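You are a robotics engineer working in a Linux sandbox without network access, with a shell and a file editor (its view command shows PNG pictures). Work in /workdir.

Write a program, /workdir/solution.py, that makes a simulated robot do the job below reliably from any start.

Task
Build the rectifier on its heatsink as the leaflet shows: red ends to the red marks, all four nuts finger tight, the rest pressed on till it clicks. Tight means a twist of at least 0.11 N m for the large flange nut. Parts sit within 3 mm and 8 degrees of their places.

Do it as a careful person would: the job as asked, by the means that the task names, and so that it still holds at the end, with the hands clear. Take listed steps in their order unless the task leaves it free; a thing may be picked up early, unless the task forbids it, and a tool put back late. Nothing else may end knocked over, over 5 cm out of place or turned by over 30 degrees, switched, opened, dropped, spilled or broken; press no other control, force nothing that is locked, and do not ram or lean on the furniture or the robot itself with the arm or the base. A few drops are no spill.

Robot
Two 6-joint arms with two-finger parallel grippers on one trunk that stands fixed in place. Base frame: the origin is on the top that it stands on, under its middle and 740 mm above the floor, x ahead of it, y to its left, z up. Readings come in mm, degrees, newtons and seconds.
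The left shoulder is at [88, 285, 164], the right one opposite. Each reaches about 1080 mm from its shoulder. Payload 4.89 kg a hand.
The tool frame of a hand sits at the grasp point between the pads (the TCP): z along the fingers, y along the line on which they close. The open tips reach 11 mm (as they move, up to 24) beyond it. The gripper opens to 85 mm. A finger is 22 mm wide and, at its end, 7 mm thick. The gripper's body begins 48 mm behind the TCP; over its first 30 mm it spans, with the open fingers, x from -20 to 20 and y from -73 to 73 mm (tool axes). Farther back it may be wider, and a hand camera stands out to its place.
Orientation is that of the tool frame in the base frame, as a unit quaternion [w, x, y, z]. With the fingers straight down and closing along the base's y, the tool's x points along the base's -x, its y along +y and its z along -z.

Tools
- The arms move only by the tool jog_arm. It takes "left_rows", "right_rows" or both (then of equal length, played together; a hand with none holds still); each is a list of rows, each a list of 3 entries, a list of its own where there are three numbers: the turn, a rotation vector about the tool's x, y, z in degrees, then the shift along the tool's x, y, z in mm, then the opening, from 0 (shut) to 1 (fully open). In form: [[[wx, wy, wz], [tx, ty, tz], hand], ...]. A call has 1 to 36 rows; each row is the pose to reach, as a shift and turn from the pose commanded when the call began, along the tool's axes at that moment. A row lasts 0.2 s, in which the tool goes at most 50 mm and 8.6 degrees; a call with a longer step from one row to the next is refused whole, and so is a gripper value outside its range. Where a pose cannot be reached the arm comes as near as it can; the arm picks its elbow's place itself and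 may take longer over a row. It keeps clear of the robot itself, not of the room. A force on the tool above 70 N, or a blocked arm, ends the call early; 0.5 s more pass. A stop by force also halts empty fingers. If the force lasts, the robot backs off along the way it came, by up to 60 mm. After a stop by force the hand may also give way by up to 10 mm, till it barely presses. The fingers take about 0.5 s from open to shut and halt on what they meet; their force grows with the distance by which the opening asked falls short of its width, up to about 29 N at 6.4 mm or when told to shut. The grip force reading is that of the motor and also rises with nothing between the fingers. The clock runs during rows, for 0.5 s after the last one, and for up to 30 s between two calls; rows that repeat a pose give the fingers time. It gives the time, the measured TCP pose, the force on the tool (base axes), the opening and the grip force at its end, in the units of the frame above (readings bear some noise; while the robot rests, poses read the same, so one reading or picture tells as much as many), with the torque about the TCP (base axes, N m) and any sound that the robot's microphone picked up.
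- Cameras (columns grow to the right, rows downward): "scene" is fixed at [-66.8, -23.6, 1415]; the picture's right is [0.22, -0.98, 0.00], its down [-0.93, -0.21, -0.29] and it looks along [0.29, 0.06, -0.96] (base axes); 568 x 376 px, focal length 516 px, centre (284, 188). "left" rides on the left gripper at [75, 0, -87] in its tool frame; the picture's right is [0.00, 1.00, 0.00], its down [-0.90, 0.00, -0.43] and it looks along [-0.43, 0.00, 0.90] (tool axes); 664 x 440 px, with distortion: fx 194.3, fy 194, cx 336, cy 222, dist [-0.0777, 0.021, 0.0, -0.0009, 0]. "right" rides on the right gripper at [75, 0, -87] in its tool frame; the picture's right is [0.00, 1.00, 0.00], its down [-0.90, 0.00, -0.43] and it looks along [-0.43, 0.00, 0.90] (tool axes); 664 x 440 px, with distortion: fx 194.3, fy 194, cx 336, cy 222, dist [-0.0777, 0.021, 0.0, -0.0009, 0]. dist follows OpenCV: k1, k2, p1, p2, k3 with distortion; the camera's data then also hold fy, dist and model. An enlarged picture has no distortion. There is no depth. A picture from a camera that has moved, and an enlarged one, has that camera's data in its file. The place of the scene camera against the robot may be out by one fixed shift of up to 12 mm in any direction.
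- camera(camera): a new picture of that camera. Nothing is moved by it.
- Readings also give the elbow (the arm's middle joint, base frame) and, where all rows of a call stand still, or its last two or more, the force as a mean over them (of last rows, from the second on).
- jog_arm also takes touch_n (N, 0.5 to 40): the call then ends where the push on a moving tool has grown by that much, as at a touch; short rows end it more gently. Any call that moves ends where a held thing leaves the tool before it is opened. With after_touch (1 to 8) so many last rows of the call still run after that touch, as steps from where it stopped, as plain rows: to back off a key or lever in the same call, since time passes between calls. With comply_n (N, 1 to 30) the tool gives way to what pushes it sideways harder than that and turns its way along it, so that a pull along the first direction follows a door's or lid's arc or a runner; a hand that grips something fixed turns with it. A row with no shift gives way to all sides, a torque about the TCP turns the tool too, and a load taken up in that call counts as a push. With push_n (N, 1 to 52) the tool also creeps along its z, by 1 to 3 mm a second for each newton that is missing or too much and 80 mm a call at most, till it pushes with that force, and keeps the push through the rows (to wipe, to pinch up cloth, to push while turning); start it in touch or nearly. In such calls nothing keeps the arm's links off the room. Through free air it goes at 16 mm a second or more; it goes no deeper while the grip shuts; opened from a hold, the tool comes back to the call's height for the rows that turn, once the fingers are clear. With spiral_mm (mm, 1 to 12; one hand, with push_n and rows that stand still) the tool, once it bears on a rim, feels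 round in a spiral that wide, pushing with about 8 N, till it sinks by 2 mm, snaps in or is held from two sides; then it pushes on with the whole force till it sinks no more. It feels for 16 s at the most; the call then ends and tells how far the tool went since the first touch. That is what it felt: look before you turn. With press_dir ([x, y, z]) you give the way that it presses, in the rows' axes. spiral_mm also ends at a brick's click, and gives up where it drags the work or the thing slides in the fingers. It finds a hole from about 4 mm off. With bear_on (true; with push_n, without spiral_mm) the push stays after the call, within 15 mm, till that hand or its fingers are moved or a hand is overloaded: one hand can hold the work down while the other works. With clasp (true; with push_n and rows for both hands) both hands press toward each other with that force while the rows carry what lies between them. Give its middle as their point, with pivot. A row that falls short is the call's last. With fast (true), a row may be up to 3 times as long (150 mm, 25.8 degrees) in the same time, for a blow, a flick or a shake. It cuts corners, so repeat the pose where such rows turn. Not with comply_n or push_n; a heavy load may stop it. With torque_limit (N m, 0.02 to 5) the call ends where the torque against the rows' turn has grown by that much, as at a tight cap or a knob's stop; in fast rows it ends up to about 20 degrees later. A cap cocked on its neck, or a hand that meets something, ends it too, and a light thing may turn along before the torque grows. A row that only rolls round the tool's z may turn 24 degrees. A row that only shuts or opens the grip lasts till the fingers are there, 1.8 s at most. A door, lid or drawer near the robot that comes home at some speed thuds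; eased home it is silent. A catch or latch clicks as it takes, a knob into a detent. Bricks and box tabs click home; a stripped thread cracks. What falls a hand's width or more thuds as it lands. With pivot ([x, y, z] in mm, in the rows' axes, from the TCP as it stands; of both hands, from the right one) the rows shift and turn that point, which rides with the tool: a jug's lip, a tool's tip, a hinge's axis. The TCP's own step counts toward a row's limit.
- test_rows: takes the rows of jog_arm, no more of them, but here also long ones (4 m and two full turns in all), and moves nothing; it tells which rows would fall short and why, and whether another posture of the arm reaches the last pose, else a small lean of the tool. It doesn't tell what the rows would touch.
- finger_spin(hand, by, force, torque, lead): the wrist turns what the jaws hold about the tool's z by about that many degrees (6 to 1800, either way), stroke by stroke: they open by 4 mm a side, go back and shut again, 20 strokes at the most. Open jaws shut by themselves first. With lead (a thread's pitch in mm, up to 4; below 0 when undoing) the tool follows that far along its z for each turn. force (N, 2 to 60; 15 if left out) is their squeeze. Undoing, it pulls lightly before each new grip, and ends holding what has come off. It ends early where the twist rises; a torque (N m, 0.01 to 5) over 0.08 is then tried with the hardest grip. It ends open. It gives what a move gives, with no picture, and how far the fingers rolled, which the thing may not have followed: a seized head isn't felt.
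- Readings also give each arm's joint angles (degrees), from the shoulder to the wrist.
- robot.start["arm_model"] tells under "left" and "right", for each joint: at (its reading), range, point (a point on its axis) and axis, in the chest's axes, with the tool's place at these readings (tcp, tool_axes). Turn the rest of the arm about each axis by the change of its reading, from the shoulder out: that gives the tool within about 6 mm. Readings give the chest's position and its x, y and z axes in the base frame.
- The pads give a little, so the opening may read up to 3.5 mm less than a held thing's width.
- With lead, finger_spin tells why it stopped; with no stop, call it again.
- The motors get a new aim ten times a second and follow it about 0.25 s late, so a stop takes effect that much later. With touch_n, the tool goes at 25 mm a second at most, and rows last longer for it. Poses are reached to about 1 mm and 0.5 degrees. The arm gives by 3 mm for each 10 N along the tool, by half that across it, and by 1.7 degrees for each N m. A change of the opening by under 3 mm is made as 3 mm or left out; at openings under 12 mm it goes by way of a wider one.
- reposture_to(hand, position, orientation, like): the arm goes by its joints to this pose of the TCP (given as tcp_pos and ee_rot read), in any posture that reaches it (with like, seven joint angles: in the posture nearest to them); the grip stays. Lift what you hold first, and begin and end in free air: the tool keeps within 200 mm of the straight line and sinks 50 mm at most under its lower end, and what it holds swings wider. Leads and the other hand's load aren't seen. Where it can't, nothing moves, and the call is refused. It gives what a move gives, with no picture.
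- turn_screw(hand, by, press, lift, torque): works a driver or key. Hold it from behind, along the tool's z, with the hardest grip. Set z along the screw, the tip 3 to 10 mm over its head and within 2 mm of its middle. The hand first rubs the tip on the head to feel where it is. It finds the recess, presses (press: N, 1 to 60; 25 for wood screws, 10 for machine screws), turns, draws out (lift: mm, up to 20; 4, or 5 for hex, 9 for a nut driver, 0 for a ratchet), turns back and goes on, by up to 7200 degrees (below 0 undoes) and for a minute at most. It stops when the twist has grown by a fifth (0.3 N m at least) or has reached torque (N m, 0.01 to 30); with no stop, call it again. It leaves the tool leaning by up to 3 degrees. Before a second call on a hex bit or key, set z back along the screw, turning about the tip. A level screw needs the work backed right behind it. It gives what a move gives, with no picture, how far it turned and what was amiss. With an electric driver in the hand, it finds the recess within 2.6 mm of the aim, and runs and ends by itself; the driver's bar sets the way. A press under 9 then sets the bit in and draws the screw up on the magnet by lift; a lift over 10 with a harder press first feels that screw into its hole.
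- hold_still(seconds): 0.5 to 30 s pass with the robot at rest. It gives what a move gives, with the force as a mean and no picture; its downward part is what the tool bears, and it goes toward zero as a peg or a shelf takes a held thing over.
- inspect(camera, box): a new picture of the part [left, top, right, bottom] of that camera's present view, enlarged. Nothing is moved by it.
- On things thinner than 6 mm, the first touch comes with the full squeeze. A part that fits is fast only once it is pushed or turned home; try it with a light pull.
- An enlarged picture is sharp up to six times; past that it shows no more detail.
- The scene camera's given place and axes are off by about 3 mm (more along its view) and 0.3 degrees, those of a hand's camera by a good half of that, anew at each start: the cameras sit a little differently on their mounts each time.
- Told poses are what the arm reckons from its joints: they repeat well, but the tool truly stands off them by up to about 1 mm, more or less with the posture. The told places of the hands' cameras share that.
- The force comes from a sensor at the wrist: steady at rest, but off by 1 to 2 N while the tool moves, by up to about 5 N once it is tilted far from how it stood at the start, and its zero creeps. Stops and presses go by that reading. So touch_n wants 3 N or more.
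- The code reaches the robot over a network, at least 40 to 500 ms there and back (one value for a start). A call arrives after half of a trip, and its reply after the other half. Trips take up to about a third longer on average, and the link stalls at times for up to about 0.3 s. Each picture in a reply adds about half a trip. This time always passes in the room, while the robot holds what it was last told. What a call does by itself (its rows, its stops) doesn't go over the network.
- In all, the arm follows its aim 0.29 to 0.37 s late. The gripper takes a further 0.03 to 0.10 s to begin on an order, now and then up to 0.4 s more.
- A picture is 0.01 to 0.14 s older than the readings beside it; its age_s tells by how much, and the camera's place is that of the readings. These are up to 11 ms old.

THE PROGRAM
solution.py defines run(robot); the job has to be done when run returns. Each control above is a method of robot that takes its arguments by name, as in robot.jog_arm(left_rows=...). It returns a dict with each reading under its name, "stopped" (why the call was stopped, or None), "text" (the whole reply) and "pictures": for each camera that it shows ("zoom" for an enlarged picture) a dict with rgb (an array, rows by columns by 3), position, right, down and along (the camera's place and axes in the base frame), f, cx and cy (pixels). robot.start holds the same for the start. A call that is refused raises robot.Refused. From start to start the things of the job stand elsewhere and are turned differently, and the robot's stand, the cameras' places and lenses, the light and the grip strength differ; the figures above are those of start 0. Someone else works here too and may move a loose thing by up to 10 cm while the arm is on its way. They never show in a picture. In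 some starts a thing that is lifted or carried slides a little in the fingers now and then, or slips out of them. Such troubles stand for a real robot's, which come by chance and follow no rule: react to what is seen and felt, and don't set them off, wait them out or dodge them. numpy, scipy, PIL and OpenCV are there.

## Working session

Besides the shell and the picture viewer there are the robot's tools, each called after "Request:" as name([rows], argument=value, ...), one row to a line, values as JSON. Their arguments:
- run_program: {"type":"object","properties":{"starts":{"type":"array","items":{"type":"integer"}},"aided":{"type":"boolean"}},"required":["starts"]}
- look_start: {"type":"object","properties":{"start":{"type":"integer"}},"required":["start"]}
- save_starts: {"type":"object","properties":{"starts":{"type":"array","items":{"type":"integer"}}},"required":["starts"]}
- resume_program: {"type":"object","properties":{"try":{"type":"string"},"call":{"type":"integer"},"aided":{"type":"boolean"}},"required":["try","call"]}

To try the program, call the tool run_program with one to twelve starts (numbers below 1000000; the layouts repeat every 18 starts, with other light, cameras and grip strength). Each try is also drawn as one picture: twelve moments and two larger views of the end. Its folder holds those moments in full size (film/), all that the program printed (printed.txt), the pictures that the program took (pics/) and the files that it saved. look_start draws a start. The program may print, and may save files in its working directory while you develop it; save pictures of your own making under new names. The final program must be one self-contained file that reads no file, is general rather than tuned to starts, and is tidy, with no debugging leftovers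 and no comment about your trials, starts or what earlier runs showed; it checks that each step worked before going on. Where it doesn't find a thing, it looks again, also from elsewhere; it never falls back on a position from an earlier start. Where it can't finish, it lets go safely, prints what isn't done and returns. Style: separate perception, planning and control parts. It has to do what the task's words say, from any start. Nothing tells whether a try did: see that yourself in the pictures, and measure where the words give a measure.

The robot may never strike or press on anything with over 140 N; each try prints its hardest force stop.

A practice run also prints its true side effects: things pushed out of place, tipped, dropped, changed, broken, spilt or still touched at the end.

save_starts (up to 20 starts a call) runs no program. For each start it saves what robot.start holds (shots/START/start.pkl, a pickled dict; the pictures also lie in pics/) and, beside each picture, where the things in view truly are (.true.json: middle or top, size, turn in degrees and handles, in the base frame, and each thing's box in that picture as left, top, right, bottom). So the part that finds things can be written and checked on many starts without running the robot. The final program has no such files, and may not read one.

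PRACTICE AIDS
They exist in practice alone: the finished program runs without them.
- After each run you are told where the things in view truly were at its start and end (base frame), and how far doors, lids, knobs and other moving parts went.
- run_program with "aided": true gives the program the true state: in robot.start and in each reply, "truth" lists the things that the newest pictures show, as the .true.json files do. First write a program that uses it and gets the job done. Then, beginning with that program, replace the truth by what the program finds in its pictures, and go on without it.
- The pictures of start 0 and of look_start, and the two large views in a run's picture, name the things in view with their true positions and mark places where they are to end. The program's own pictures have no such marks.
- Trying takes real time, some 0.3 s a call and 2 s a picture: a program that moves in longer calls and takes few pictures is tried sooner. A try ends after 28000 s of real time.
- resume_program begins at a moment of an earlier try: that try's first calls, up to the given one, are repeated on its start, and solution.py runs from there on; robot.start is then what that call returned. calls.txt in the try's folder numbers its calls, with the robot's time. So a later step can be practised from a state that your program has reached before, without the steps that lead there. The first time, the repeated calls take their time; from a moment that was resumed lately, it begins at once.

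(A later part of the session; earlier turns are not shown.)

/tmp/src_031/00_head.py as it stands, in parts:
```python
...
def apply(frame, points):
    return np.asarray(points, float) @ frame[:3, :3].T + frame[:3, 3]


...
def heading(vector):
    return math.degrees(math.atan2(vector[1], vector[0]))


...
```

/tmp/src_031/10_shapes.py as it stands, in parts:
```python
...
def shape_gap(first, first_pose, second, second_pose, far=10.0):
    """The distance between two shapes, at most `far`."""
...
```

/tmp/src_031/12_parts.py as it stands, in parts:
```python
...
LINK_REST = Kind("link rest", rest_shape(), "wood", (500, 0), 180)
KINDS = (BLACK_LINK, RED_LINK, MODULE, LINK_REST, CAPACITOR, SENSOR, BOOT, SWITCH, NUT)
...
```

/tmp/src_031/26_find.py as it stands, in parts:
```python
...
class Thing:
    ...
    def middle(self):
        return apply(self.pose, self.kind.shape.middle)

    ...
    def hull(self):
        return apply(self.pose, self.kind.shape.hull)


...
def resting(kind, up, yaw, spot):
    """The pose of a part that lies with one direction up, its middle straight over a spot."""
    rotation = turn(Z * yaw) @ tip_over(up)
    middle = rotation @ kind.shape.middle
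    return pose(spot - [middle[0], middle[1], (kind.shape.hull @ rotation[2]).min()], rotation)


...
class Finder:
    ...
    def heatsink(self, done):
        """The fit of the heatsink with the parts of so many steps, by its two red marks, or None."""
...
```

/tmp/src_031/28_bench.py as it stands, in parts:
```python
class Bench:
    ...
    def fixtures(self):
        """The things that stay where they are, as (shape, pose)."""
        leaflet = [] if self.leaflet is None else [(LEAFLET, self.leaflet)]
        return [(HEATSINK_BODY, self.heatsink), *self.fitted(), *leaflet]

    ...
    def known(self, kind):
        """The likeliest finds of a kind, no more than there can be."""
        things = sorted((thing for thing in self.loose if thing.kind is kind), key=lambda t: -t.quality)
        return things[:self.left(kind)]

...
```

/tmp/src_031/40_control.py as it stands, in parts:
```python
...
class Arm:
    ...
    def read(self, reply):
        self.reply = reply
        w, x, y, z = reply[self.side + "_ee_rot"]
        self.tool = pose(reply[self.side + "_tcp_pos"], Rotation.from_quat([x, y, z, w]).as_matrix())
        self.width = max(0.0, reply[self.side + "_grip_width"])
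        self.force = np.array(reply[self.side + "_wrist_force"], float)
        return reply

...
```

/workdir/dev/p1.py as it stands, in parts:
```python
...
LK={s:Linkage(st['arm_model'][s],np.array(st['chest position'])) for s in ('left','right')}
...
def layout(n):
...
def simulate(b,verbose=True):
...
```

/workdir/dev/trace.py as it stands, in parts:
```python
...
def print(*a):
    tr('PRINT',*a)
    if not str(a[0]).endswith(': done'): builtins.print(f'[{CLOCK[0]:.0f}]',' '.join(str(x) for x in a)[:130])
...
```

```bash
cd /workdir; ls runs/002_start4 runs/002_start4/pics runs/003_start4 runs/004_start4| head -80; ls pics | head; cat runs/003_start4/printed.txt | cut -c1-200 | head -60
```

```text
runs/002_start4:
pics

runs/002_start4/pics:
000_left.json
000_left.png
000_right.json
000_right.png
000_scene.json
000_scene.png

runs/003_start4:
calls.txt
film
film.png
pics
printed.txt
solution.py

runs/004_start4:
calls.txt
film
film.png
pics
printed.txt
solution.py
clock: 1.8
left_tcp_pos: [400.1, 699.9, 350.7]
left_ee_rot: [0.001, 0.001, 1.0, -0.001]
left_wrist_force: [0.3, -0.2, -0.1]
left_ft_torque: [0.02, 0.03, 0.0]
left_grip_width: 85.1
left_finger_force: 0.0
left_joint angles: [-57.2, -9.8, 0.0, 98.3, 88.5, 89.9, -57.3]
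left_elbow: [27.0, 355.1, 582.8]
right_tcp_pos: [384.7, 52.9, 309.6]
right_ee_rot: [0.0, 0.0, 1.0, 0.0]
right_wrist_force: [0.0, -0.1, 0.0]
right_ft_torque: [0.01, 0.01, -0.01]
right_grip_width: 85.1
right_finger_force: 0.0
right_joint angles: [42.0, 9.1, 0.0, 85.6, 94.7, 90.0, 42.0]
right_elbow: [104.9, -370.1, 584.1]
left joints allow a turn about the tool's z of: [110.0, -230.0]
chest position: [-0.1, 0.1, 164.1]
chest axes: [[1.0, 0.0001, 0.0], [-0.0001, 1.0, 0.0], [0.0, 0.0, 1.0]]
dict_keys(['stopped', 'text', 'clock', 'left_tcp_pos', 'left_ee_rot', 'left_wrist_force', 'left_ft_torque', 'left_grip_width', 'left_finger_force', 'left_joint angles', 'left_elbow', 'right_tcp_pos', 
clock: 3.9
left_tcp_pos: [400.0, 700.6, 350.3]
left_ee_rot: [0.0, 0.0, 1.0, 0.0]
left_wrist_force: [0.5, -0.8, 0.1]
left_ft_torque: [0.09, 0.06, 0.0]
left_grip_width: 85.1
left_finger_force: 0.0
left_joint angles: [-57.2, -9.7, 0.0, 98.3, 88.6, 90.0, -57.3]
left_elbow: [27.0, 355.8, 583.0]
right_tcp_pos: [396.2, 181.8, 324.6]
right_ee_rot: [0.287, 0.001, 0.958, -0.002]
right_wrist_force: [0.2, 0.6, -0.2]
right_ft_torque: [-0.08, -0.03, -0.05]
right_grip_width: 85.1
right_finger_force: 0.0
right_joint angles: [59.2, 19.4, 0.0, 80.8, 118.6, 118.4, 54.7]
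right_elbow: [125.9, -295.1, 565.1]
right hand out of reach, approached as far as the arm can: row 5 (row 5: the arm would meet the other arm; short by 15.0 mm and 4.0 degrees)
right joints allow a turn about the tool's z of: [120.0, -220.0]
chest position: [-0.1, 0.1, 164.1]
chest axes: [[1.0, 0.0001, 0.0], [-0.0001, 1.0, 0.0], [0.0, 0.0, 1.0]]
taken
1.86 times; it has an f, cx and cy of its own
{'position': array([285.4, 181.7, 356. ]), 'right': array([ 0.0018,  1.    , -0.0017]), 'down': array([5.152e-01, 5.000e-04, 8.570e-01]), 'along': array([ 0.857 , -0.0025, -0.5152]), 'f': 361.1, 'cx':
4.84 times; it has an f, cx and cy of its own
{'position': array([285.4, 181.7, 356. ]), 'right': array([ 0.0018,  1.    , -0.0018]), 'down': array([5.153e-01, 6.000e-04, 8.570e-01]), 'along': array([ 0.857 , -0.0025, -0.5153]), 'f': 940.0, 'cx':
4.82 times; it has an f, cx and cy of its own
{'position': array([285.4, 181.7, 356. ]), 'right': array([ 0.0018,  1.    , -0.0019]), 'down': array([5.153e-01, 6.000e-04, 8.570e-01]), 'along': array([ 0.857 , -0.0026, -0.5153]), 'f': 935.6, 'cx':
5.16 times; it has an f, cx and cy of its own
{'position': array([285.4, 181.7, 356. ]), 'right': array([ 0.0018,  1.    , -0.0018]), 'down': array([5.153e-01, 6.000e-04, 8.570e-01]), 'along': array([ 0.857 , -0.0026, -0.5153]), 'f': 1002.1, 'cx'
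5.15 times; it has an f, cx and cy of its own
{'position': array([285.4, 181.7, 356. ]), 'right': array([ 0.0018,  1.    , -0.0018]), 'down': array([5.153e-01, 6.000e-04, 8.570e-01]), 'along': array([ 0.857 , -0.0026, -0.5153]), 'f': 999.7, 'cx':
clock: 9.2
left_tcp_pos: [400.1, 700.5, 350.4]
left_ee_rot: [0.0, 0.001, 1.0, 0.0]
left_wrist_force: [0.4, -0.5, 0.1]
left_ft_torque: [0.05, 0.05, 0.0]
left_grip_width: 85.1
left_finger_force: 0.1
```

```bash
cd /workdir; ls runs/003_start4/pics; mkdir -p v; python3 - <<'E'
import glob
from PIL import Image
fs=sorted(glob.glob('runs/003_start4/pics/*zoom*.png'))
print(fs)
ims=[Image.open(f) for f in fs[:5]]
W,H=ims[0].size
m=Image.new('RGB',(W*2,H*3))
for k,i in enumerate(ims): m.paste(i,((k%2)*W,(k//2)*H))
m.save('v/a.png')
E
```

```text
000_left.json
000_left.png
000_right.json
000_right.png
000_scene.json
000_scene.png
003_right.json
003_right.png
004_zoom.json
004_zoom.png
005_zoom.json
005_zoom.png
007_zoom.json
007_zoom.png
008_zoom.json
008_zoom.png
009_zoom.json
009_zoom.png
011_right.json
011_right.png
012_zoom.json
012_zoom.png
013_zoom.json
013_zoom.png
015_zoom.json
015_zoom.png
016_zoom.json
016_zoom.png
017_zoom.json
017_zoom.png
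['runs/003_start4/pics/004_zoom.png', 'runs/003_start4/pics/005_zoom.png', 'runs/003_start4/pics/007_zoom.png', 'runs/003_start4/pics/008_zoom.png', 'runs/003_start4/pics/009_zoom.png', 'runs/003_start4/pics/012_zoom.png', 'runs/003_start4/pics/013_zoom.png', 'runs/003_start4/pics/015_zoom.png', 'runs/003_start4/pics/016_zoom.png', 'runs/003_start4/pics/017_zoom.png']
```

View /workdir/v/a.png

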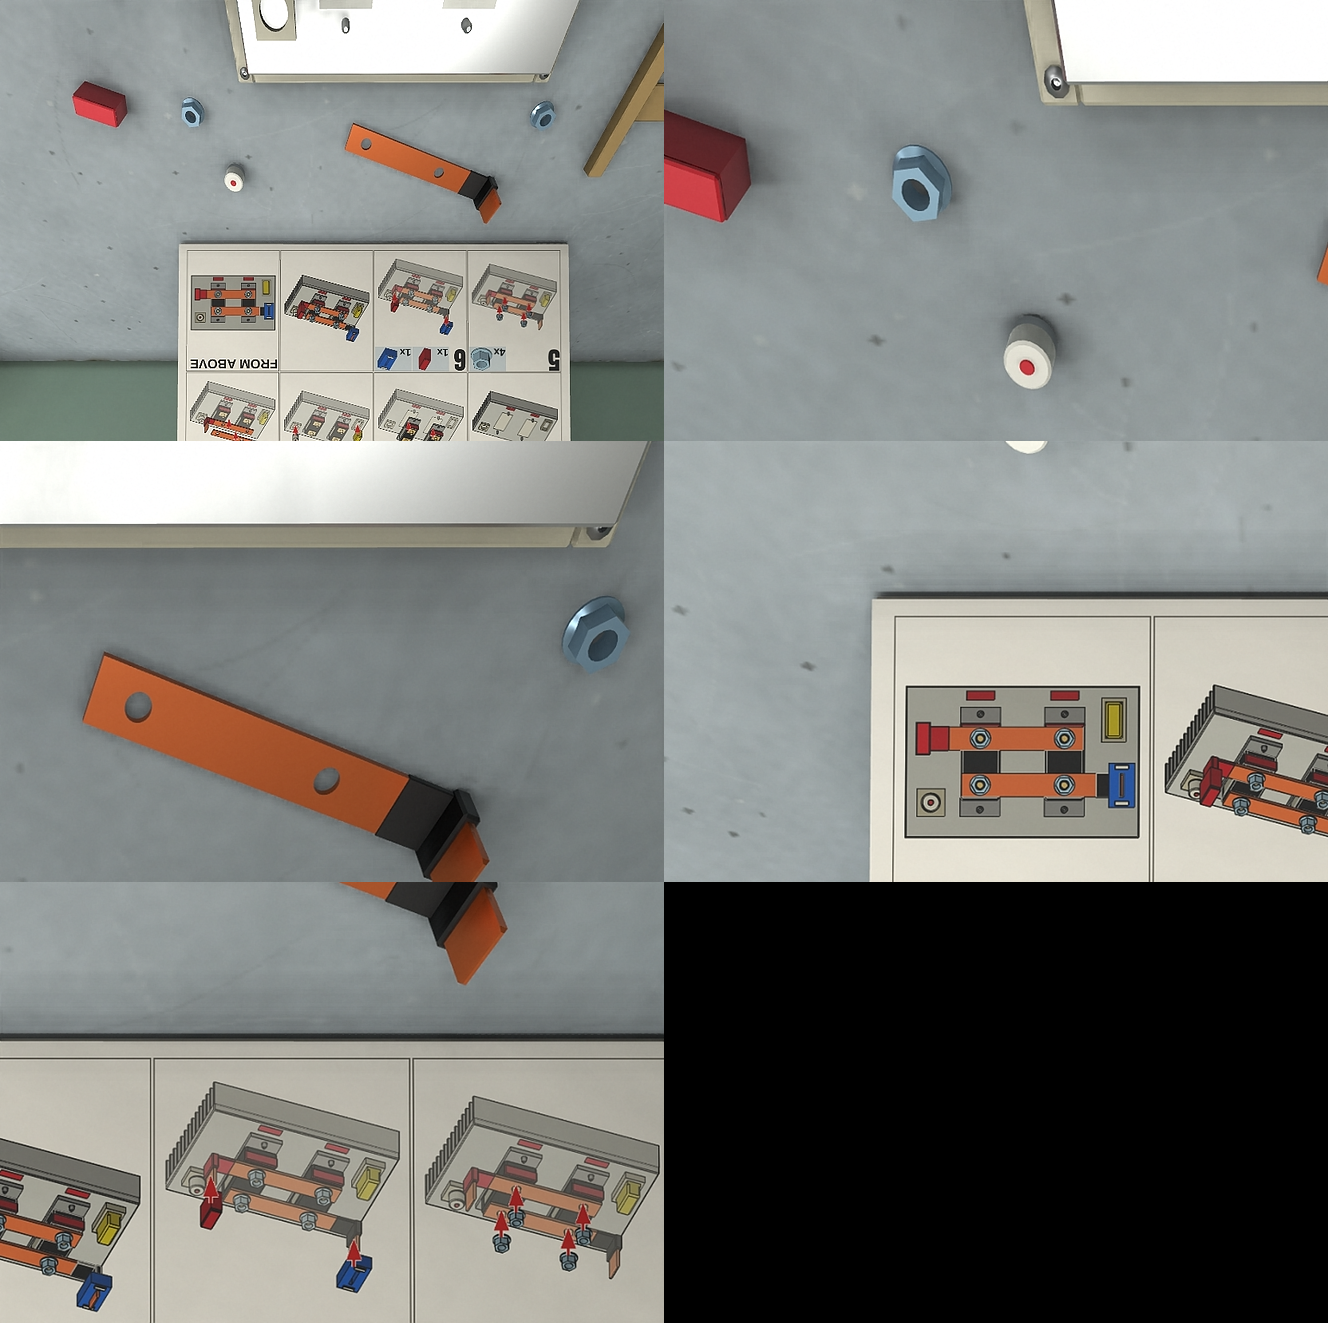

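```bash
cd /workdir; for r in 005 007 008 009 010 011 012 013 014; do d=$(ls -d runs/${r}_*|head -1); echo "== $d"; grep -n -i "link\|snap\|click" $d/printed.txt | cut -c1-220 | head -14; done; grep -n "link" dev/x1.py dev/x1b.py dev/exp.py | cut -c1-220 | head -30
```

```text
== runs/005_start1
8:blink 0 0 [ 0.4 -0.1  0.3] [ 0.3 -0.1  0.4] [ 0.3 -0.1  0.3] [ 0.  -0.   0.   0.   0.   0.  -0.1]
11:blink 0 -25 [ 0.6  0.6 -0.6] [ 0.5  0.6 -0.7] [ 0.5  0.6 -0.7] [-0.  -0.2  0.   0.2  0.1 -0.1 -0.4]
14:blink 90 -25 [ 0.3  0.1 -0.3] [ 0.1  0.1 -0.4] [ 0.1  0.1 -0.4] [ 0.1  0.   0.  -0.1 -0.1  0.2  0.1]
17:blink 90 0 [ 0.1 -0.2 -0.8] [ 0.1 -0.2 -0.8] [ 0.1 -0.2 -0.8] [ 0.  -0.   0.  -0.2 -0.2  0.1 -0.2]
20:blink -90 0 [-0.4  0.   0.3] [-0.4 -0.1  0.3] [-0.4 -0.1  0.3] [-0.1  0.   0.   0.2  0.4 -0.1 -0.1]
23:blink -90 -25 [ 0.2  0.1 -0.4] [ 0.1  0.  -0.3] [ 0.   0.  -0.3] [ 0.  -0.2  0.   0.3  0.4  0.2 -0.2]
26:blink 135 -30 [-0.1  0.2 -0.3] [-0.1  0.2 -0.2] [-0.1  0.2 -0.2] [-0.1 -0.   0.   0.1  0.1 -0.2 -0.1]
74:(20, -60, 60) {'stopped': None, 'text': "right hand would fall short: row 1 (row 1: the arm would meet the robot's body; short by 16.0 mm and 0.0 degrees; no clear posture reaches the last pose from here)", 'right han
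75:(100, 0, 60) {'stopped': None, 'text': 'every row is in reach', 'every row is in reach': '', 'truth': [{'name': 'red sleeved link', 'centre': [450.0, 380.0, 21.0], 'size': [140.0, 24.0, 42.0], 'yaw': -165.0, 'tilt': 0
76:(123, 535, 20) {'stopped': None, 'text': 'right hand would fall short: row 1 (row 1: the arm would meet the other arm; short by 327.0 mm and 0.0 degrees; no clear posture reaches the last pose from here)', 'right hand
77:(188, 409, 20) {'stopped': None, 'text': 'right hand would fall short: row 1 (row 1: the arm would meet the other arm; short by 178.0 mm and 0.0 degrees; no clear posture reaches the last pose from here)', 'right hand
== runs/007_start1
== runs/008_start19
== runs/009_start1
== runs/010_start1
== runs/011_start1
== runs/012_start1
8:      ! heard: snap
41:      ! heard: snap
74:      ! heard: snap
== runs/013_start1
12:      ! heard: snap
25:      ! heard: snap
38:      ! heard: snap
56:===== black sleeved link
57:fit black sleeved link [459.7   41.16  -0.04] [  0.01   0.02 -51.9 ] 0.85
62:in hand black sleeved link [ 0.05 -0.42  0.25] [ 0.21 -0.38  0.13] 0.95
68:after black sleeved link [0.89 0.03 1.09] [-0.02 -0.19  0.47] 0.81
70:after black sleeved link [-0.47  0.05  0.05] [0.08 0.48 0.38] 0.76
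71:===== red sleeved link
72:fit red sleeved link [450.49 380.25  -0.01] [  -0.01    0.01 -165.01] 0.84
77:in hand red sleeved link [-1.53 -1.6   0.07] [ 1.19 -0.11  1.49] 0.2
83:after red sleeved link [-0.21  0.    0.45] [ 0.11  0.   -0.37] 0.25
85:after red sleeved link [-0.37 -0.17  0.52] [-0.19  0.25  0.26] 0.17
== runs/014_start1
1:fit red sleeved link [450.01 380.67  -0.03] [  -0.15   -0.03 -165.08] 0.83
5:in hand red sleeved link [-0.06 -0.26  0.08] [-0.1   0.11 -0.25] 0.94
7:in hand red sleeved link [-0.12  0.31  0.26] [ 0.17 -0.21  0.05] 0.92
10:in hand red sleeved link [ 0.06  0.1  -0.17] [-0.43 -0.3  -0.06] 0.84
12:after red sleeved link [-0.46  0.55  0.57] [ 0.33 -0.09 -0.04] 0.83
14:after red sleeved link [-0.86  1.02 -0.35] [0.99 0.77 0.01] 0.81
dev/x1.py:13:    space=crew.space(); lk=arm.linkage; p0=lk.posture(arm.aim); n=0
dev/x1b.py:13:    space=crew.space(); lk=arm.linkage; p0=lk.posture(arm.aim); n=0
dev/x1b.py:16:        c=crew.arms['left'].linkage.base[:2]
dev/exp.py:26:        o=s.other(arm); return Space(arm.linkage,s.room,np.vstack(o.linkage.spheres(o.posture)))
dev/exp.py:28:        q=T if T.ndim==1 else arm.linkage.posture(T)
dev/exp.py:29:        p=s.space(arm).path(arm.linkage.posture(arm.aim),q,s.low)
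dev/exp.py:31:        ok=arm.follow([arm.linkage.tool(k) for k in p])
dev/exp.py:55:            qs=[arm.linkage.posture(shifted(t,Z*h)) for t in (G,P) for h in (0,80)]
dev/exp.py:94:                qs=[arm.linkage.posture(shifted(t,Z*h)) for t in (G,P) for h in (0,90)]
dev/exp.py:95:                c=min(Space(arm.linkage,s.room).clearance(q) if q is not None else -1e9 for q in qs)
dev/exp.py:125:                G=s.grasp_pose(where,g,sign); q=arm.linkage.posture(G)
```

```bash
cd /workdir; sed -n 50,90p runs/013_start1/printed.txt | cut -c1-260; echo ....; sed -n 1,20p runs/014_start1/printed.txt | cut -c1-260; grep -h "heard" runs/03*/trace.txt | grep -v "spiral_mm" | sed 's/.*\] *#[0-9]* //' | cut -c1-40,100-260 | head -30
```

```text
[160.9] spiral p=[275.3 110.5 100.8] F=[0.5 0.6 0.2] T=[-0.07  0.05  0.  ] w=0.0 g=22.7 stop=
   off [  0.67  -0.58 -67.77]
[162.5] open p=[275.2 110.3 100.8] F=[0.6 0.1 0. ] T=[0.   0.07 0.  ] w=41.3 g=0.0 stop=
after snubber capacitor [0.6  0.09 1.69] [-0.39 -1.78 -0.23] 0.29
[169.8] fingertip press p=[278.9 102.1  77.4] F=[-5.4  4.4 27.3] T=[0.13 0.14 0.  ] w=0.0 g=18.7 stop=
after snubber capacitor [0.05 0.12 1.23] [-0.28  0.27 -0.24] 0.18
===== black sleeved link
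fit black sleeved link [459.7   41.16  -0.04] [  0.01   0.02 -51.9 ] 0.85
[179.3] touch p=[448.   55.7  23. ] F=[-0.3  0.3  1.3] T=[-0.06 -0.07 -0.01] w=30.1 g=0.0 stop=stopped in row 5 (left hand): the force on the tool changed by as much as was asked; the commanded pose now li
[181.1] push p=[448.   55.7  22.9] F=[-0.9  0.5  3.4] T=[-0.01 -0.08  0.  ] w=30.1 g=0.1 stop=
[182.7] shut p=[448.3  55.7  23.8] F=[-1.   0.3  3.4] T=[ 0.13  0.15 -0.03] w=19.9 g=27.4 stop=
[184.5] lift p=[448.5  55.8 122.6] F=[ 0.6  0.3 -0.8] T=[-0.01  0.1  -0.03] w=19.9 g=28.2 stop=
in hand black sleeved link [ 0.05 -0.42  0.25] [ 0.21 -0.38  0.13] 0.95
[192.1] above p=[335.5  23.5 109.2] F=[ 0.5  0.5 -0.6] T=[-0.11  0.06 -0.02] w=19.9 g=27.2 stop=
[211.2] spiral p=[335.6  25.   93.3] F=[-6.3 -6.7  8.3] T=[-0.05  0.05 -0.18] w=19.9 g=27.2 stop=
      ! the left tool went since the first touch: [0.0, 1.6, -2.4]
   off [ 0.63 -0.07 -2.44]
[213.4] open p=[335.6  25.   93.3] F=[-0.1  0.3  0.6] T=[-0.04 -0.04 -0.02] w=30.4 g=0.0 stop=
after black sleeved link [0.89 0.03 1.09] [-0.02 -0.19  0.47] 0.81
[221.4] fingertip press p=[336.4  24.1  98. ] F=[-6.2  6.1 27. ] T=[0.1  0.14 0.  ] w=0.0 g=18.0 stop=
after black sleeved link [-0.47  0.05  0.05] [0.08 0.48 0.38] 0.76
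===== red sleeved link
fit red sleeved link [450.49 380.25  -0.01] [  -0.01    0.01 -165.01] 0.84
[232.0] touch p=[467.6 385.2  23.3] F=[0.4 0.5 1. ] T=[-0.04  0.05 -0.01] w=30.1 g=0.0 stop=stopped in row 5 (left hand): the force on the tool changed by as much as was asked; the commanded pose now li
[233.8] push p=[467.6 385.2  23.3] F=[-0.1  1.   3.1] T=[-0.15  0.08 -0.01] w=30.1 g=0.0 stop=
[235.4] shut p=[467.4 385.2  23.7] F=[-1.2  0.2  6.6] T=[-0.04 -0.05 -0.01] w=19.9 g=27.3 stop=
[237.1] lift p=[467.5 385.1 121.6] F=[-0.4  0.5  0.6] T=[-0.07 -0.06 -0.01] w=0.0 g=21.6 stop=stopped in row 4 (left hand): the held thing left the tool; the commanded pose is now the measured one
in hand red sleeved link [-1.53 -1.6   0.07] [ 1.19 -0.11  1.49] 0.2
[242.5] above p=[293.5  21.9 109.2] F=[0.1 0.2 0.4] T=[-0.03  0.    0.  ] w=0.0 g=20.6 stop=
[263.4] spiral p=[292.3  23.8  69.4] F=[-3.5 -1.9  8.3] T=[-0.02  0.15  0.03] w=0.0 g=21.2 stop=
      ! the left tool went since the first touch: [-0.3, 1.2, 0.0]
   off [ -1.38  -1.34 -25.77]
[265.2] open p=[292.3  23.9  69.5] F=[0.7 0.2 0.7] T=[ 0.    0.09 -0.02] w=30.1 g=0.1 stop=
after red sleeved link [-0.21  0.    0.45] [ 0.11  0.   -0.37] 0.25
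[272.6] fingertip press p=[295.1  24.5  69.3] F=[-5.4  5.8 30.3] T=[0.16 0.2  0.03] w=0.0 g=18.5 stop=
after red sleeved link [-0.37 -0.17  0.52] [-0.19  0.25  0.26] 0.17
....
fit red sleeved link [450.01 380.67  -0.03] [  -0.15   -0.03 -165.08] 0.83
[235.0] down p=[385.6 363.4  45.4] F=[-0.1  0.2  0.6] T=[-0.02 -0.01 -0.01] w=16.8 g=0.0 stop=
[236.4] shut p=[385.6 363.4  45.4] F=[ 0.3 -0.1  0.9] T=[ 0.03 -0.01 -0.03] w=2.8 g=23.3 stop=
[238.2] lift p=[385.1 363.5 145.1] F=[ 0.5  0.5 -1.5] T=[-0.06  0.11 -0.02] w=2.8 g=23.3 stop=
in hand red sleeved link [-0.06 -0.26  0.08] [-0.1   0.11 -0.25] 0.94
[244.1] above p=[295.5 -59.3 132. ] F=[-0.1  0.5 -0.5] T=[-0.1  -0.02 -0.01] w=2.8 g=23.3 stop=
in hand red sleeved link [-0.12  0.31  0.26] [ 0.17 -0.21  0.05] 0.92
[249.0] touch p=[295.2 -59.7 117. ] F=[-0.7 -1.1  2.4] T=[ 0.16 -0.06  0.01] w=2.8 g=23.1 stop=
   off [-0.22  0.32  0.12]
in hand red sleeved link [ 0.06  0.1  -0.17] [-0.43 -0.3  -0.06] 0.84
[250.9] open p=[295.3 -59.5 114.8] F=[ 0.2 -0.1  0.3] T=[0.01 0.03 0.  ] w=14.7 g=0.1 stop=
after red sleeved link [-0.46  0.55  0.57] [ 0.33 -0.09 -0.04] 0.83
[260.7] fingertip press p=[294.7  24.9  98. ] F=[-5.4  6.4 29.4] T=[ 0.15  0.29 -0.01] w=0.0 g=17.6 stop=
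after red sleeved link [-0.86  1.02 -0.35] [0.99 0.77 0.01] 0.81
===== nut
fit large flange nut [307.16 170.96  -0.02] [-0.03  0.01 85.21] 0.92
[271.9] down p=[307.4 170.6  28.5] F=[0.8 0.4 0.1] T=[-0.06  0.09  0.01] w=28.7 g=0.0 stop=
[273.3] shut p=[307.3 170.9  28. ] F=[0.6 0.4 0.1] T=[-0.06  0.09  0.  ] w=14.7 g=27.7 stop=
[275.1] lift p=[306.8 171.  128.4] F=[0.2 0.2 0. ] T=[-0.02  0.02 -0.02] w=14.7 g=27.5 stop=
in hand large flange nut [-0.14 -0.09 -0.26] [ 0.1  -0.23  0.09] 0.92
jog_arm l 11 {} [285.4, -4.7, 163.0] F [d thing left the tool; the commanded pose is now the  heard: thud
jog_arm l 16 {} [339.0, -44.9, 163.0] F d thing left the tool; the commanded pose is now the  heard: thud
jog_arm r 12 {} [232.8, 210.1, 128.7] F ld thing left the tool; the commanded pose is now the heard: thud
jog_arm r 13 {} [234.5, 109.2, 126.3] F ld thing left the tool; the commanded pose is now the heard: thud
```

```bash
cd /workdir; cat dev/p1.py; cat dev/lib.py; cat dev/p8.py | head -60; cat dev/truth.py | head -60
```

```text
"""offline planning over the layouts with true poses"""
exec(open('/workdir/dev/lib.py').read())
st=pickle.load(open('/workdir/shots/0/start.pkl','rb'))
LK={s:Linkage(st['arm_model'][s],np.array(st['chest position'])) for s in ('left','right')}
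def spheres(PP): return np.vstack([MAST]+[np.vstack(LK[s].spheres(LK[s].posture(p.tool))[:3]) for s,p in zip(('right','left'),PP)])
import os
def layout(n):
    f=f'/workdir/dev/cache_{n}.pkl'
    if not os.path.exists(f):
        PP=plans(36+n); F=[Finder(p,spheres(PP)) for p in PP]; H=max([x for x in [f.heatsink() for f in F] if x],key=lambda x:x.count*x.share).pose
        b=Bench(H)
        for x in F: b.leaflet_finder.add(x)
        b.leaflet=b.leaflet_finder.best()
        for p in PP:
            x=Finder(p,spheres(PP),b.fixtures()); x.keep_to(b.outline)
            for t in x.parts(): b.add(t)
        for k in KINDS:
            for t in truth(n):
                if t['name']==k.name and len(b.known(k))<k.count and all(np.linalg.norm(o.middle[:2]-t['centre'][:2])>25 for o in b.known(k)):
                    print('   from truth',k.name,t['centre']); b.loose.append(Thing(k,true_pose(t,k),0.7))
        pickle.dump((H,b.leaflet,[(t.kind.name,t.pose,t.quality) for t in b.loose]),open(f,'wb'))
    H,L,things=pickle.load(open(f,'rb')); b=Bench(H); b.leaflet=L; b.looks[:]=1
    b.loose=[Thing(kind_of(k),p,q) for k,p,q in things]
    return b
def simulate(b,verbose=True):
    active,posture='right',LK['right'].posture(pose((275,-60,390),pointing_down(0))); out=[]; ok=True
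    for step in STEPS:
        for attempt in range(5):
            t0=time.time(); P=Planner(b,LK,active,posture); known=b.known(step.kind)
            if not known: out.append(step.name+' UNKNOWN'); break
            thing=known[0]; m=P.direct(thing,step) or P.relay(thing,step); tag=''
            if m is None: thing,m=P.clear_away(thing); tag='CLEAR '
            if m is None: out.append(f'{step.name} NO PLAN {known[0].middle.round()} {time.time()-t0:.0f}s'); b.loose.remove(known[0]); ok=False; break
            lk=LK[m.side]; e=Space(lk,P.room,P.parked[m.side,m.parking]); l=Space(lk,P.room,P.parked[m.side,m.parking],m.hold.load)
            G=thing.pose@m.hold.tool; E=m.goal@m.hold.tool
            start=posture if m.side==active else PARKING[0]; flags=''
            if m.side!=active and Space(LK[active],P.room,P.parked[active,0]).path(posture,PARKING[m.parking]) is None: flags+=' NOPARK'
            if e.path(start,lk.posture(e.hover(G,-G[:3,2],60))) is None: flags+=' NOPATH1'
            if l.path(lk.posture(l.hover(G,Z,40)),lk.posture(l.hover(E,Z,40))) is None: flags+=' NOPATH2'
            ok&=not flags
            active,posture=m.side,lk.posture(e.hover(E,-E[:3,2],60))
            lean=angle_between(G[:3,2],-Z); dt=time.time()-t0; gi=step.kind.grips.index(m.hold.grip) if thing.kind is step.kind else 0
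            out.append(f"{tag}{step.name.split()[-1][:3]}:{m.side[0]}{m.cost:.0f}"+(f'g{gi}' if gi and not step.kind.round else '')+(f'p{m.parking}' if m.parking else '')+(f'L{lean:.0f}' if lean>3 else '')+('' if m.final else f'>relay{thing.middle[:2].round()}{m.goal[:2,3].round()}')+(f'({dt:.0f}s)' if dt>2 else '')+flags)
            b.loose.remove(thing)
            if m.final: break
            b.loose.append(Thing(thing.kind,m.goal,0.95))
        else: ok=False
        b.done+=1
    return ok,' '.join(out)
if __name__=='__main__':
    for n in [int(a) for a in sys.argv[1:]] or range(18):
        print(n,*simulate(layout(n)),flush=True)
import glob,pickle,json,sys,time
from PIL import Image
for _f in sorted(glob.glob('/workdir/src/*.py')):
    exec(compile(open(_f).read(),_f,'exec'))
np.set_printoptions(precision=2,suppress=True,linewidth=200)
def overlay(view,items,scale=1,covers=()):
    im=cv2.resize(view.rgb,None,fx=scale,fy=scale,interpolation=cv2.INTER_CUBIC) if scale!=1 else view.rgb.copy()
    for shape,T in items:
        m=EdgeMatch(view,shape,T,2,covers)
        for p,o,s in zip(view.project(m.points),m.offset,m.strength):
            c=(0,255,0) if s>0.1 and abs(o)<1.2 else (255,0,255)
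            cv2.circle(im,tuple(int(round(v*16)) for v in ((p+.5)*scale-.5)),16,c,-1,cv2.LINE_AA,4)
    return im
def sheet(ims,out,cols=3,scale=0.7,labels=None,rot=True):
    from PIL import ImageDraw
    w,h=int(664*scale),int(441*scale)
    W=Image.new('RGB',(w*cols,h*((len(ims)+cols-1)//cols)))
    for k,p in enumerate(ims):
        im=Image.fromarray(p)
        if rot: im=im.rotate(180)
        s=min(w/im.width,h/im.height); im=im.resize((int(im.width*s),int(im.height*s)),Image.LANCZOS)
        ImageDraw.Draw(im).text((3,3),str(labels[k]) if labels else str(k),fill=(255,255,0))
        W.paste(im,((k%cols)*w,(k//cols)*h))
    W.save('/workdir/v/'+out)
def loadpic(path):
    p=json.load(open(path[:-4]+'.json')); p['rgb']=np.array(Image.open(path).convert('RGB')); return p
def flat(x,y,yaw,z=0): return pose((x,y,z),turn((0,0,yaw)))
def bundle(groups,mount=None,reaches=(14,10,8,6,5,4,3,3,2,2,2),free_mount=True,view_sigma=0.3,verbose=True):
    """groups: list of dict(make=fn(params)->Shape, params=dict, fixed=set, pose=T, views=[View], sig=6 sigmas)"""
    mount=np.eye(4) if mount is None else mount
    for g in groups:
        g.setdefault('p0',dict(g['params'])); g.setdefault('T0',g['pose'].copy())
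        for v in g['views']:
            if not hasattr(v,'told0'): v.told0=v.told.copy()
    for it,reach in enumerate(reaches):
        rows=[];n=6;off=[]
        for g in groups:
            g['keys']=[k for k in g['params'] if k not in g.get('fixed',())] if it>=g.get('wait',2) else []
            off.append(n); n+=6+len(g['keys'])+3*len(g['views'])
        H=np.zeros((n,n)); b=np.zeros(n)
        ms=np.array([1.7]*3+[.17]*3) if free_mount else np.full(6,1e-4)
        H[:6,:6]+=np.diag(1/ms**2)
        if free_mount: b[:6]-=np.r_[mount[:3,3],turn_vector(mount)]/ms**2
        for g,o in zip(groups,off):
            sh=g['make'](g['params']); g['shape']=sh; K=g['keys']; T=g['pose']
            D=[]
            for k in K:
                q=dict(g['params']); q[k]+=0.01
                dc=(g['make'](q).corners-sh.corners)/0.01
                D.append((dc[sh.start]*(1-sh.share[:,None])+dc[sh.end]*sh.share[:,None])@T[:3,:3].T)
            sig=np.array(g.get('sig',[3,3,.7,.1,.1,3])); e=np.r_[T[:3,3]-g['T0'][:3,3],turn_vector(T[:3,:3]@g['T0'][:3,:3].T)]
            H[o:o+6,o:o+6]+=np.diag(1/sig**2); b[o:o+6]-=e/sig**2
            for j,k in enumerate(K):
                H[o+6+j,o+6+j]+=1/1.0**2; b[o+6+j]-=(g['params'][k]-g['p0'][k])/1.0**2
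            g['res']=[]
            for vi,v in enumerate(g['views']):
                v.mount=mount; m=EdgeMatch(v,sh,T,reach); ov=o+6+len(K)+3*vi
                H[ov:ov+3,ov:ov+3]+=np.eye(3)/view_sigma**2; b[ov:ov+3]-=(v.told[:3,3]-v.told0[:3,3])/view_sigma**2
                if not m.count: continue
                J=np.zeros((m.count,n)); J[:,:6]=m.mount_jacobian(); Jp=m.pose_jacobian(T[:3,3]); J[:,o:o+6]=Jp; J[:,ov:ov+3]=-Jp[:,:3]
                for j in range(len(K)): J[:,o+6+j]=(Jp[:,:3]*D[j][m.index]).sum(1)
                w=m.weights(reach)/max(1,reach/2)**2*0.3
                H+=J.T@(J*w[:,None]); b+=J.T@(w*m.offset)
                g['res'].append(round(float(((np.abs(m.offset)<1)&(m.strength>0.1)).mean()),2))
        x=np.linalg.solve(H,b); C=np.sqrt(np.diag(np.linalg.inv(H)))
        mount=mount@pose(x[:3],turn(x[3:6]))
        for g,o in zip(groups,off):
            g['pose']=nudged(g['pose'],x[o:o+6],g['pose'][:3,3]); K=g['keys']
            g['sd']={k:C[o+6+j] for j,k in enumerate(K)}
            for j,k in enumerate(K): g['params'][k]+=x[o+6+j]
            for vi,v in enumerate(g['views']):
                ov=o+6+len(K)+3*vi; v.told=shifted(v.told,x[ov:ov+3]); v.mount=mount
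    if verbose:
        print('mount',mount[:3,3],turn_vector(mount))
        for g in groups:
            print(g.get('name'),g['pose'][:3,3],turn_vector(g['pose']),g['res'])
            print('   ',', '.join(f"{k}={g['params'][k]:.2f}({g['sd'].get(k,0):.2f})" for k in g['params']))
            if verbose>1: print('    view shifts',[list((v.told[:3,3]-v.told0[:3,3]).round(1).tolist()) for v in g['views']])
    return mount
def ortho(view,T,z,xr,yr,res=0.2):
    Xg,Yg=np.meshgrid(np.arange(xr[0],xr[1],res),np.arange(yr[1],yr[0],-res))
    P=apply(T,np.stack([Xg,Yg,np.full_like(Xg,z)],-1))
    im=cv2.remap(view.rgb,view.project(P).astype('f4'),None,cv2.INTER_LINEAR)
    for k in range(int(np.ceil(xr[0]/10))*10,int(xr[1])+1,10):
        c=int((k-xr[0])/res); cv2.line(im,(c,0),(c,8),(255,255,0)); cv2.putText(im,str(k),(c-8,20),0,0.33,(255,255,0))
    for k in range(int(np.ceil(yr[0]/10))*10,int(yr[1])+1,10):
        r=int((yr[1]-k)/res); cv2.line(im,(0,r),(8,r),(255,255,0)); cv2.putText(im,str(k),(10,r+4),0,0.33,(255,255,0))
    return im
def mkview(e):
    v=View.__new__(View); v.__dict__.update(e['view'])
    if 'jpg' in e['view']: v.rgb=np.ascontiguousarray(cv2.imdecode(v.jpg,1)[...,::-1])
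    v.height,v.width=v.rgb.shape[:2]
    v.smooth=cv2.GaussianBlur(v.rgb.astype(np.float32),(0,0),0.8); return v
def loadlog(run):
    return pickle.load(open(glob.glob(f'/workdir/runs/{run:03d}_*/log.pkl')[0],'rb'))
def kind_of(tag): return [k for k in KINDS if k.name in tag][0]
exec(open('/workdir/dev/truth.py').read().split("if __name__")[0])
def surveylog(s): return pickle.load(open(glob.glob(f'/workdir/runs/01[56]_start{s}/log.pkl')[0],'rb'))
def plans(s,res=0.7):
    L=surveylog(s); out=[]
    for k,y in ((0,-130),(7,330)):
        out.append(PlanView([mkview(e) for e in L[k:k+7]],np.array([-30,y-400.]),np.array([570,y+400.]),res))
    return out
def u8(a): return np.clip(a,0,255).astype(np.uint8)
def true_pose(t,kind):
    T=flat(0,0,t['yaw']); c=np.array(t['centre'],float); m=kind.shape.middle.copy(); 
    T[:3,3]=c-T[:3,:3]@m; T[2,3]=0 if c[2]<kind.shape.middle[2]+2 else T[2,3]
    return T
def log_of(run,start): return pickle.load(open(glob.glob(f'/workdir/runs/{run:03d}_start{start}/log.pkl')[0],'rb'))
"""can the arm get away after backing out of random tilted poses?"""
__name__='x'; exec(open('/workdir/dev/p1.py').read())
rng=np.random.default_rng(int(sys.argv[1])); bad=0; n=0; t0=time.time()
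while n<int(sys.argv[2]) and time.time()-t0<250:
    b=layout(int(rng.integers(18))); side=rng.choice(['left','right']); lk=LK[side]
    P=Planner(b,LK,side,PARKING[0]); S=Space(lk,P.room,P.parked[side,0])
    spot=apply(b.heatsink,np.r_[rng.uniform((-400,-200),(400,150)),-10])
    T=pose(spot,turn(turn(Z*rng.uniform(0,360))@X*rng.uniform(0,50))@pointing_down(rng.uniform(-180,180)))
    h=S.hover(T,Z,40); p=lk.posture(h)
    if S.clearance(p,False)<0 or S.path(PARKING[0],p) is None: continue
    n+=1
    out=S.hover(shifted(h,Z*20),-T[:3,2],0); q=lk.posture(out)
    if q is None or S.path(q,PARKING[0]) is None:
        bad+=1; print(side,spot.round(),q if q is None else (q.round(),lk.joints(q),S.gaps(q).round()))
print(bad,'of',n)
import json,glob,numpy as np
EXTRA={2:[('large flange nut',214,-189,172),('large flange nut',142,-171,-22),('current sensor',153,-276,46)],
7:[('large flange nut',65,-200,166),('large flange nut',130,-141,-76),('large flange nut',202,203,-170),('large flange nut',143,-242,80),('diode module',198,422,159),('thermal switch',101,-44,83),('link rest',263,289,-77),('finned heatsink',215,25,-90)],
9:[('large flange nut',-13,119,-25),('large flange nut',65,217,7),('thermal switch',183,111,-168),('link rest',360,510,-90)],
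12:[('large flange nut',196,125,-87)],15:[('diode module',127,274,128),('large flange nut',52,87,-31),('large flange nut',107,-17,146)],17:[('large flange nut',124,126,3)],13:[('large flange nut',27,-224,-169)]}
def truth(n):
    n%=18; out=[]
    def add(t):
        if not any(o['name']==t['name'] and np.hypot(*(np.array(o['centre'][:2])-t['centre'][:2]))<12 for o in out): out.append(t)
    for s in (n,n+18):
        for f in glob.glob(f'/workdir/shots/{s}/pics/*.true.json'):
            for t in json.load(open(f))['things']: add(t)
    for name,x,y,yaw in EXTRA.get(n,[]):
        if name=='link rest' and any(o['name']==name for o in out): continue
        add(dict(name=name,centre=[x,y,6],yaw=yaw,tilt=0))
    return out
if __name__=='__main__':
    from collections import Counter
    for n in range(18):
        c=Counter(t['name'] for t in truth(n)); print(n,c['large flange nut'],c['diode module'],[k for k in ('red sleeved link','black sleeved link','terminal boot','current sensor','thermal switch','snubber capacitor','link rest') if c[k]!=1],[ (t['name'],t['centre'],t['tilt']) for t in truth(n) if t['tilt']])
```

```bash
cd /workdir; cat > dev/g2.py <<'E'
__name__='x'; exec(open('/workdir/dev/p1.py').read())
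import collections
D=collections.defaultdict(list)
im=np.full((900,1400,3),255,np.uint8)
def px(p): return (int(700-p[1]*1.2), int(450-p[0]*1.2))
col={'black':(0,0,0),'red':(255,0,0),'diode':(90,90,90),'link':(200,150,50),'snubber':(200,200,0),'current':(0,0,255),'terminal':(255,0,255),'thermal':(0,200,0),'large':(0,180,220)}
for n in range(18):
    b=layout(n); H=b.heatsink
    print(n,H[:2,3].round(),round(heading(H[:3,0])),'leaf',(b.leaflet[:2,3]-H[:2,3]).round(),round(heading(b.leaflet[:3,0])),' '.join(f"{k.name[:4]}{(t.middle[:2]-H[:2,3]).round().astype(int).tolist()}".replace(' ','') for k in KINDS[:4] for t in b.known(k)))
    for k in KINDS:
        for t in b.known(k):
            p=t.hull[:,:2]-H[:2,3]
            cv2.polylines(im,[cv2.convexHull(np.array([px(q) for q in p],np.int32))],True,col[k.name.split()[0]],1)
cv2.rectangle(im,px((65,100)),px((-65,-100)),(0,0,0),2)
Image.fromarray(im).save('/workdir/v/a.png')
E
python3 dev/g2.py
```

```text
0 [315. 125.] -90 leaf [213.  35.] -91 blac[136,126] red[75,328] diod[-129,265] diod[-161,105] link[127,251]
1 [315.  27.] -90 leaf [215. -21.] -90 blac[145,14] red[136,354] diod[-152,-64] diod[-41,309] link[95,233]
2 [315.  25.] -90 leaf [215.   1.] -90 blac[175,205] red[-89,335] diod[-190,47] diod[-34,257] link[97,231]
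3 [314. -77.] -90 leaf [218.   0.] -90 blac[134,366] red[-159,212] diod[-202,110] diod[-204,310] link[95,237]
4 [317. 225.] -90 leaf [215.   1.] -91 blac[142,37] red[-49,311] diod[-172,-39] diod[-128,184] link[95,236]
5 [316. 124.] -90 leaf [215.   0.] -90 blac[124,163] red[-166,-5] diod[-138,157] diod[-86,292] link[102,255]
6 [317. -75.] -90 leaf [206. -14.] -90 blac[84,361] red[170,293] diod[146,-1] diod[-218,292] link[94,234]
7 [217.  25.] -90 leaf [218.   6.] -90 blac[96,397] red[-163,113] diod[-19,397] diod[142,124] link[48,265]
8 [318. 322.] -90 leaf [206. -15.] -90 blac[183,307] red[-70,332] diod[128,107] diod[133,-27] link[96,236]
9 [266. 274.] -90 leaf [213.  70.] -91 blac[187,328] red[-24,187] diod[-141,258] diod[47,352] link[67,233]
10 [318.  27.] -90 leaf [201.  14.] -92 blac[102,314] red[-142,267] diod[71,406] diod[95,138] link[11,306]
11 [315. -78.] -90 leaf [218.   1.] -90 blac[208,317] red[-54,296] diod[-158,-31] diod[-88,180] link[98,240]
12 [314. 122.] -90 leaf [212. -16.] -90 blac[-82,234] red[157,-36] diod[-189,-2] diod[102,367] link[19,192]
13 [262. -24.] -90 leaf [218.   1.] -90 blac[182,49] red[70,359] diod[-167,-94] diod[-111,162] link[96,236]
14 [315. -75.] -90 leaf [188. -10.] -90 blac[137,349] red[-79,314] diod[-163,-130] diod[-120,148] link[93,233]
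15 [268. 174.] -90 leaf [215.   0.] -90 blac[164,238] red[143,0] diod[-59,199] diod[-141,100] link[94,185]
16 [315. 124.] -90 leaf [207.  20.] -93 blac[197,318] red[-18,174] diod[-128,233] diod[123,31] link[-24,212]
17 [268.  77.] -90 leaf [198.  50.] -84 blac[101,355] red[66,201] diod[-42,332] diod[-31,174] link[94,196]
```

View /workdir/v/a.png

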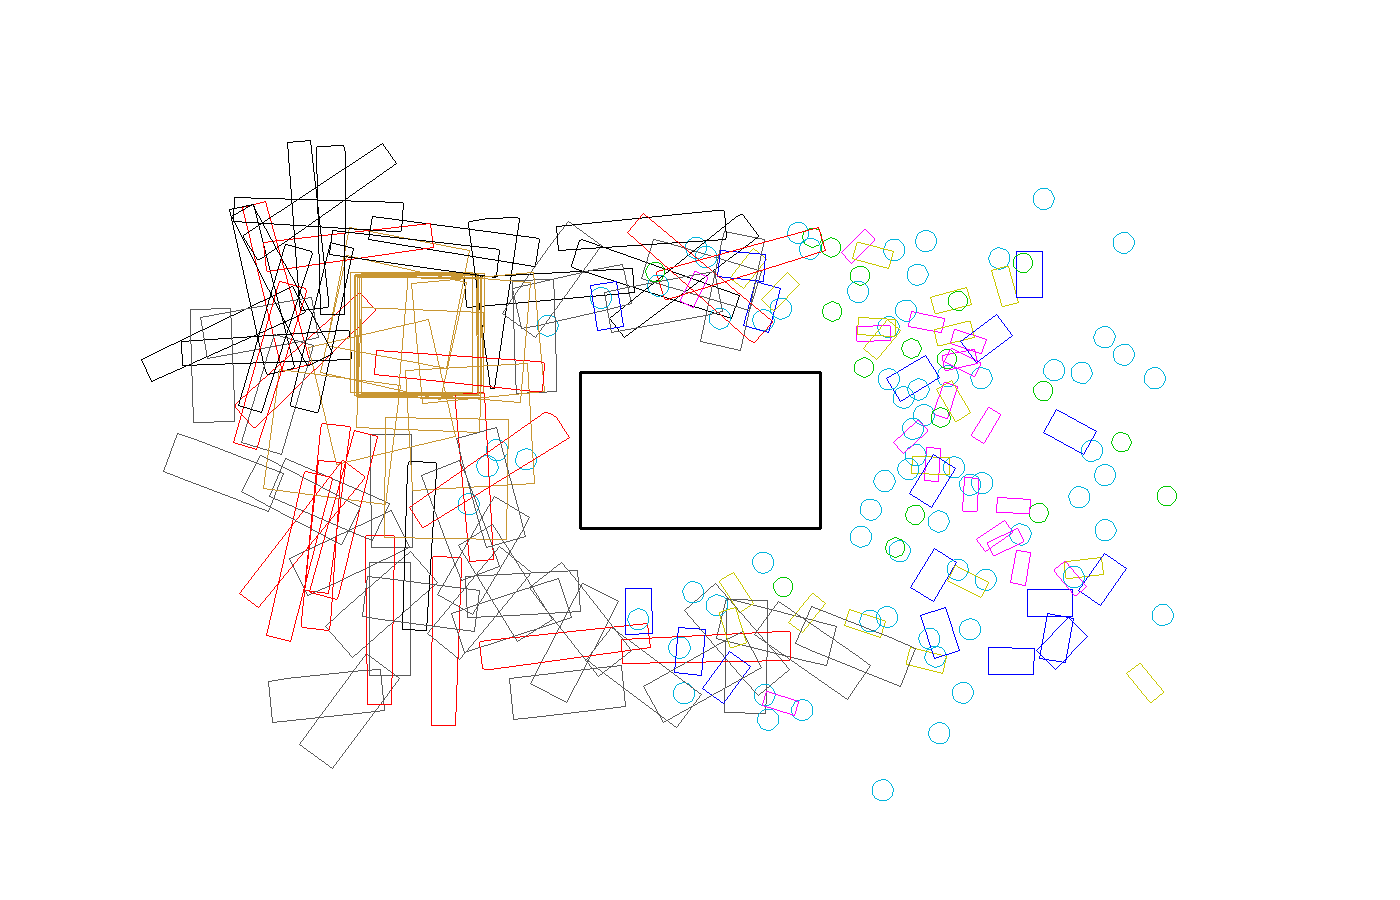

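```bash
cd /workdir; cat > dev/g3.py <<'E'
"""made-up layouts: usage seed count"""
__name__='x'; exec(open('/workdir/dev/p1.py').read())
BASES=np.array([LK[s].base[:2] for s in LK])
def gaps_of(b,t):
    pts=apply(t.pose,t.kind.shape.points)[:,:2]
    o=min(shape_gap(t.kind.shape,t.pose,k.shape,u.pose,80) for k in KINDS for u in b.known(k) if u is not t)
    f=[shape_gap(t.kind.shape,t.pose,s,p,80) for s,p in b.fixtures()]
    return np.array([o,*f,cdist(pts,BASES).min(),np.linalg.norm(pts,axis=1).min(),(pts[:,0]-b.heatsink[0,3]).min()+300,(b.heatsink[0,3]+300-pts[:,0]).min()])
def made_up(seed):
    rng=np.random.default_rng(seed); b=layout(seed%18)
    b.loose=[t for k in KINDS for t in b.known(k)]
    for t in b.loose:
        if t.kind is LINK_REST: continue
        old=t.pose
        for k in range(200):
            t.pose=resting(t.kind,Z,rng.uniform(0,360),np.r_[apply(old,t.kind.shape.middle)[:2]+rng.uniform(-60,60,2),0])
            if (gaps_of(b,t)>LIM).all(): break
        else: t.pose=old
    return b
LIM=np.array([15,15,15,88,70,15,40])
if sys.argv[1]=='stats':
    G=[]
    for n in range(18):
        b=layout(n)
        for k in KINDS:
            for t in b.known(k):
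                if k is not LINK_REST: G.append(gaps_of(b,t))
    print(np.sort(G,0)[:14].round())
elif sys.argv[1]!='none':
    for seed in range(int(sys.argv[1]),int(sys.argv[1])+int(sys.argv[2])):
        t0=time.time(); ok,s=simulate(made_up(seed)); print(seed,seed%18,ok,f'{time.time()-t0:.0f}s',s if not ok or 'relay' in s else '',flush=True)
E
python3 dev/g3.py stats
```

```text
[[ -5.   5.  16.  82.  85.   8.  42.]
 [ -2.   8.  17.  82.  94.  34.  45.]
 [ -1.  10.  17.  96.  95.  55.  47.]
 [  0.  13.  18. 106.  98.  67.  82.]
 [  1.  13.  18. 109. 103.  69.  90.]
 [  1.  14.  20. 111. 104.  70.  93.]
 [  2.  18.  20. 116. 104.  73.  95.]
 [  6.  18.  22. 116. 105.  73.  96.]
 [  6.  20.  23. 117. 105.  74. 100.]
 [  9.  20.  25. 117. 114.  76. 103.]
 [ 11.  21.  25. 123. 129.  79. 104.]
 [ 12.  21.  27. 125. 145.  81. 105.]
 [ 13.  22.  27. 127. 146.  87. 106.]
 [ 13.  22.  27. 132. 149.  88. 110.]]
```

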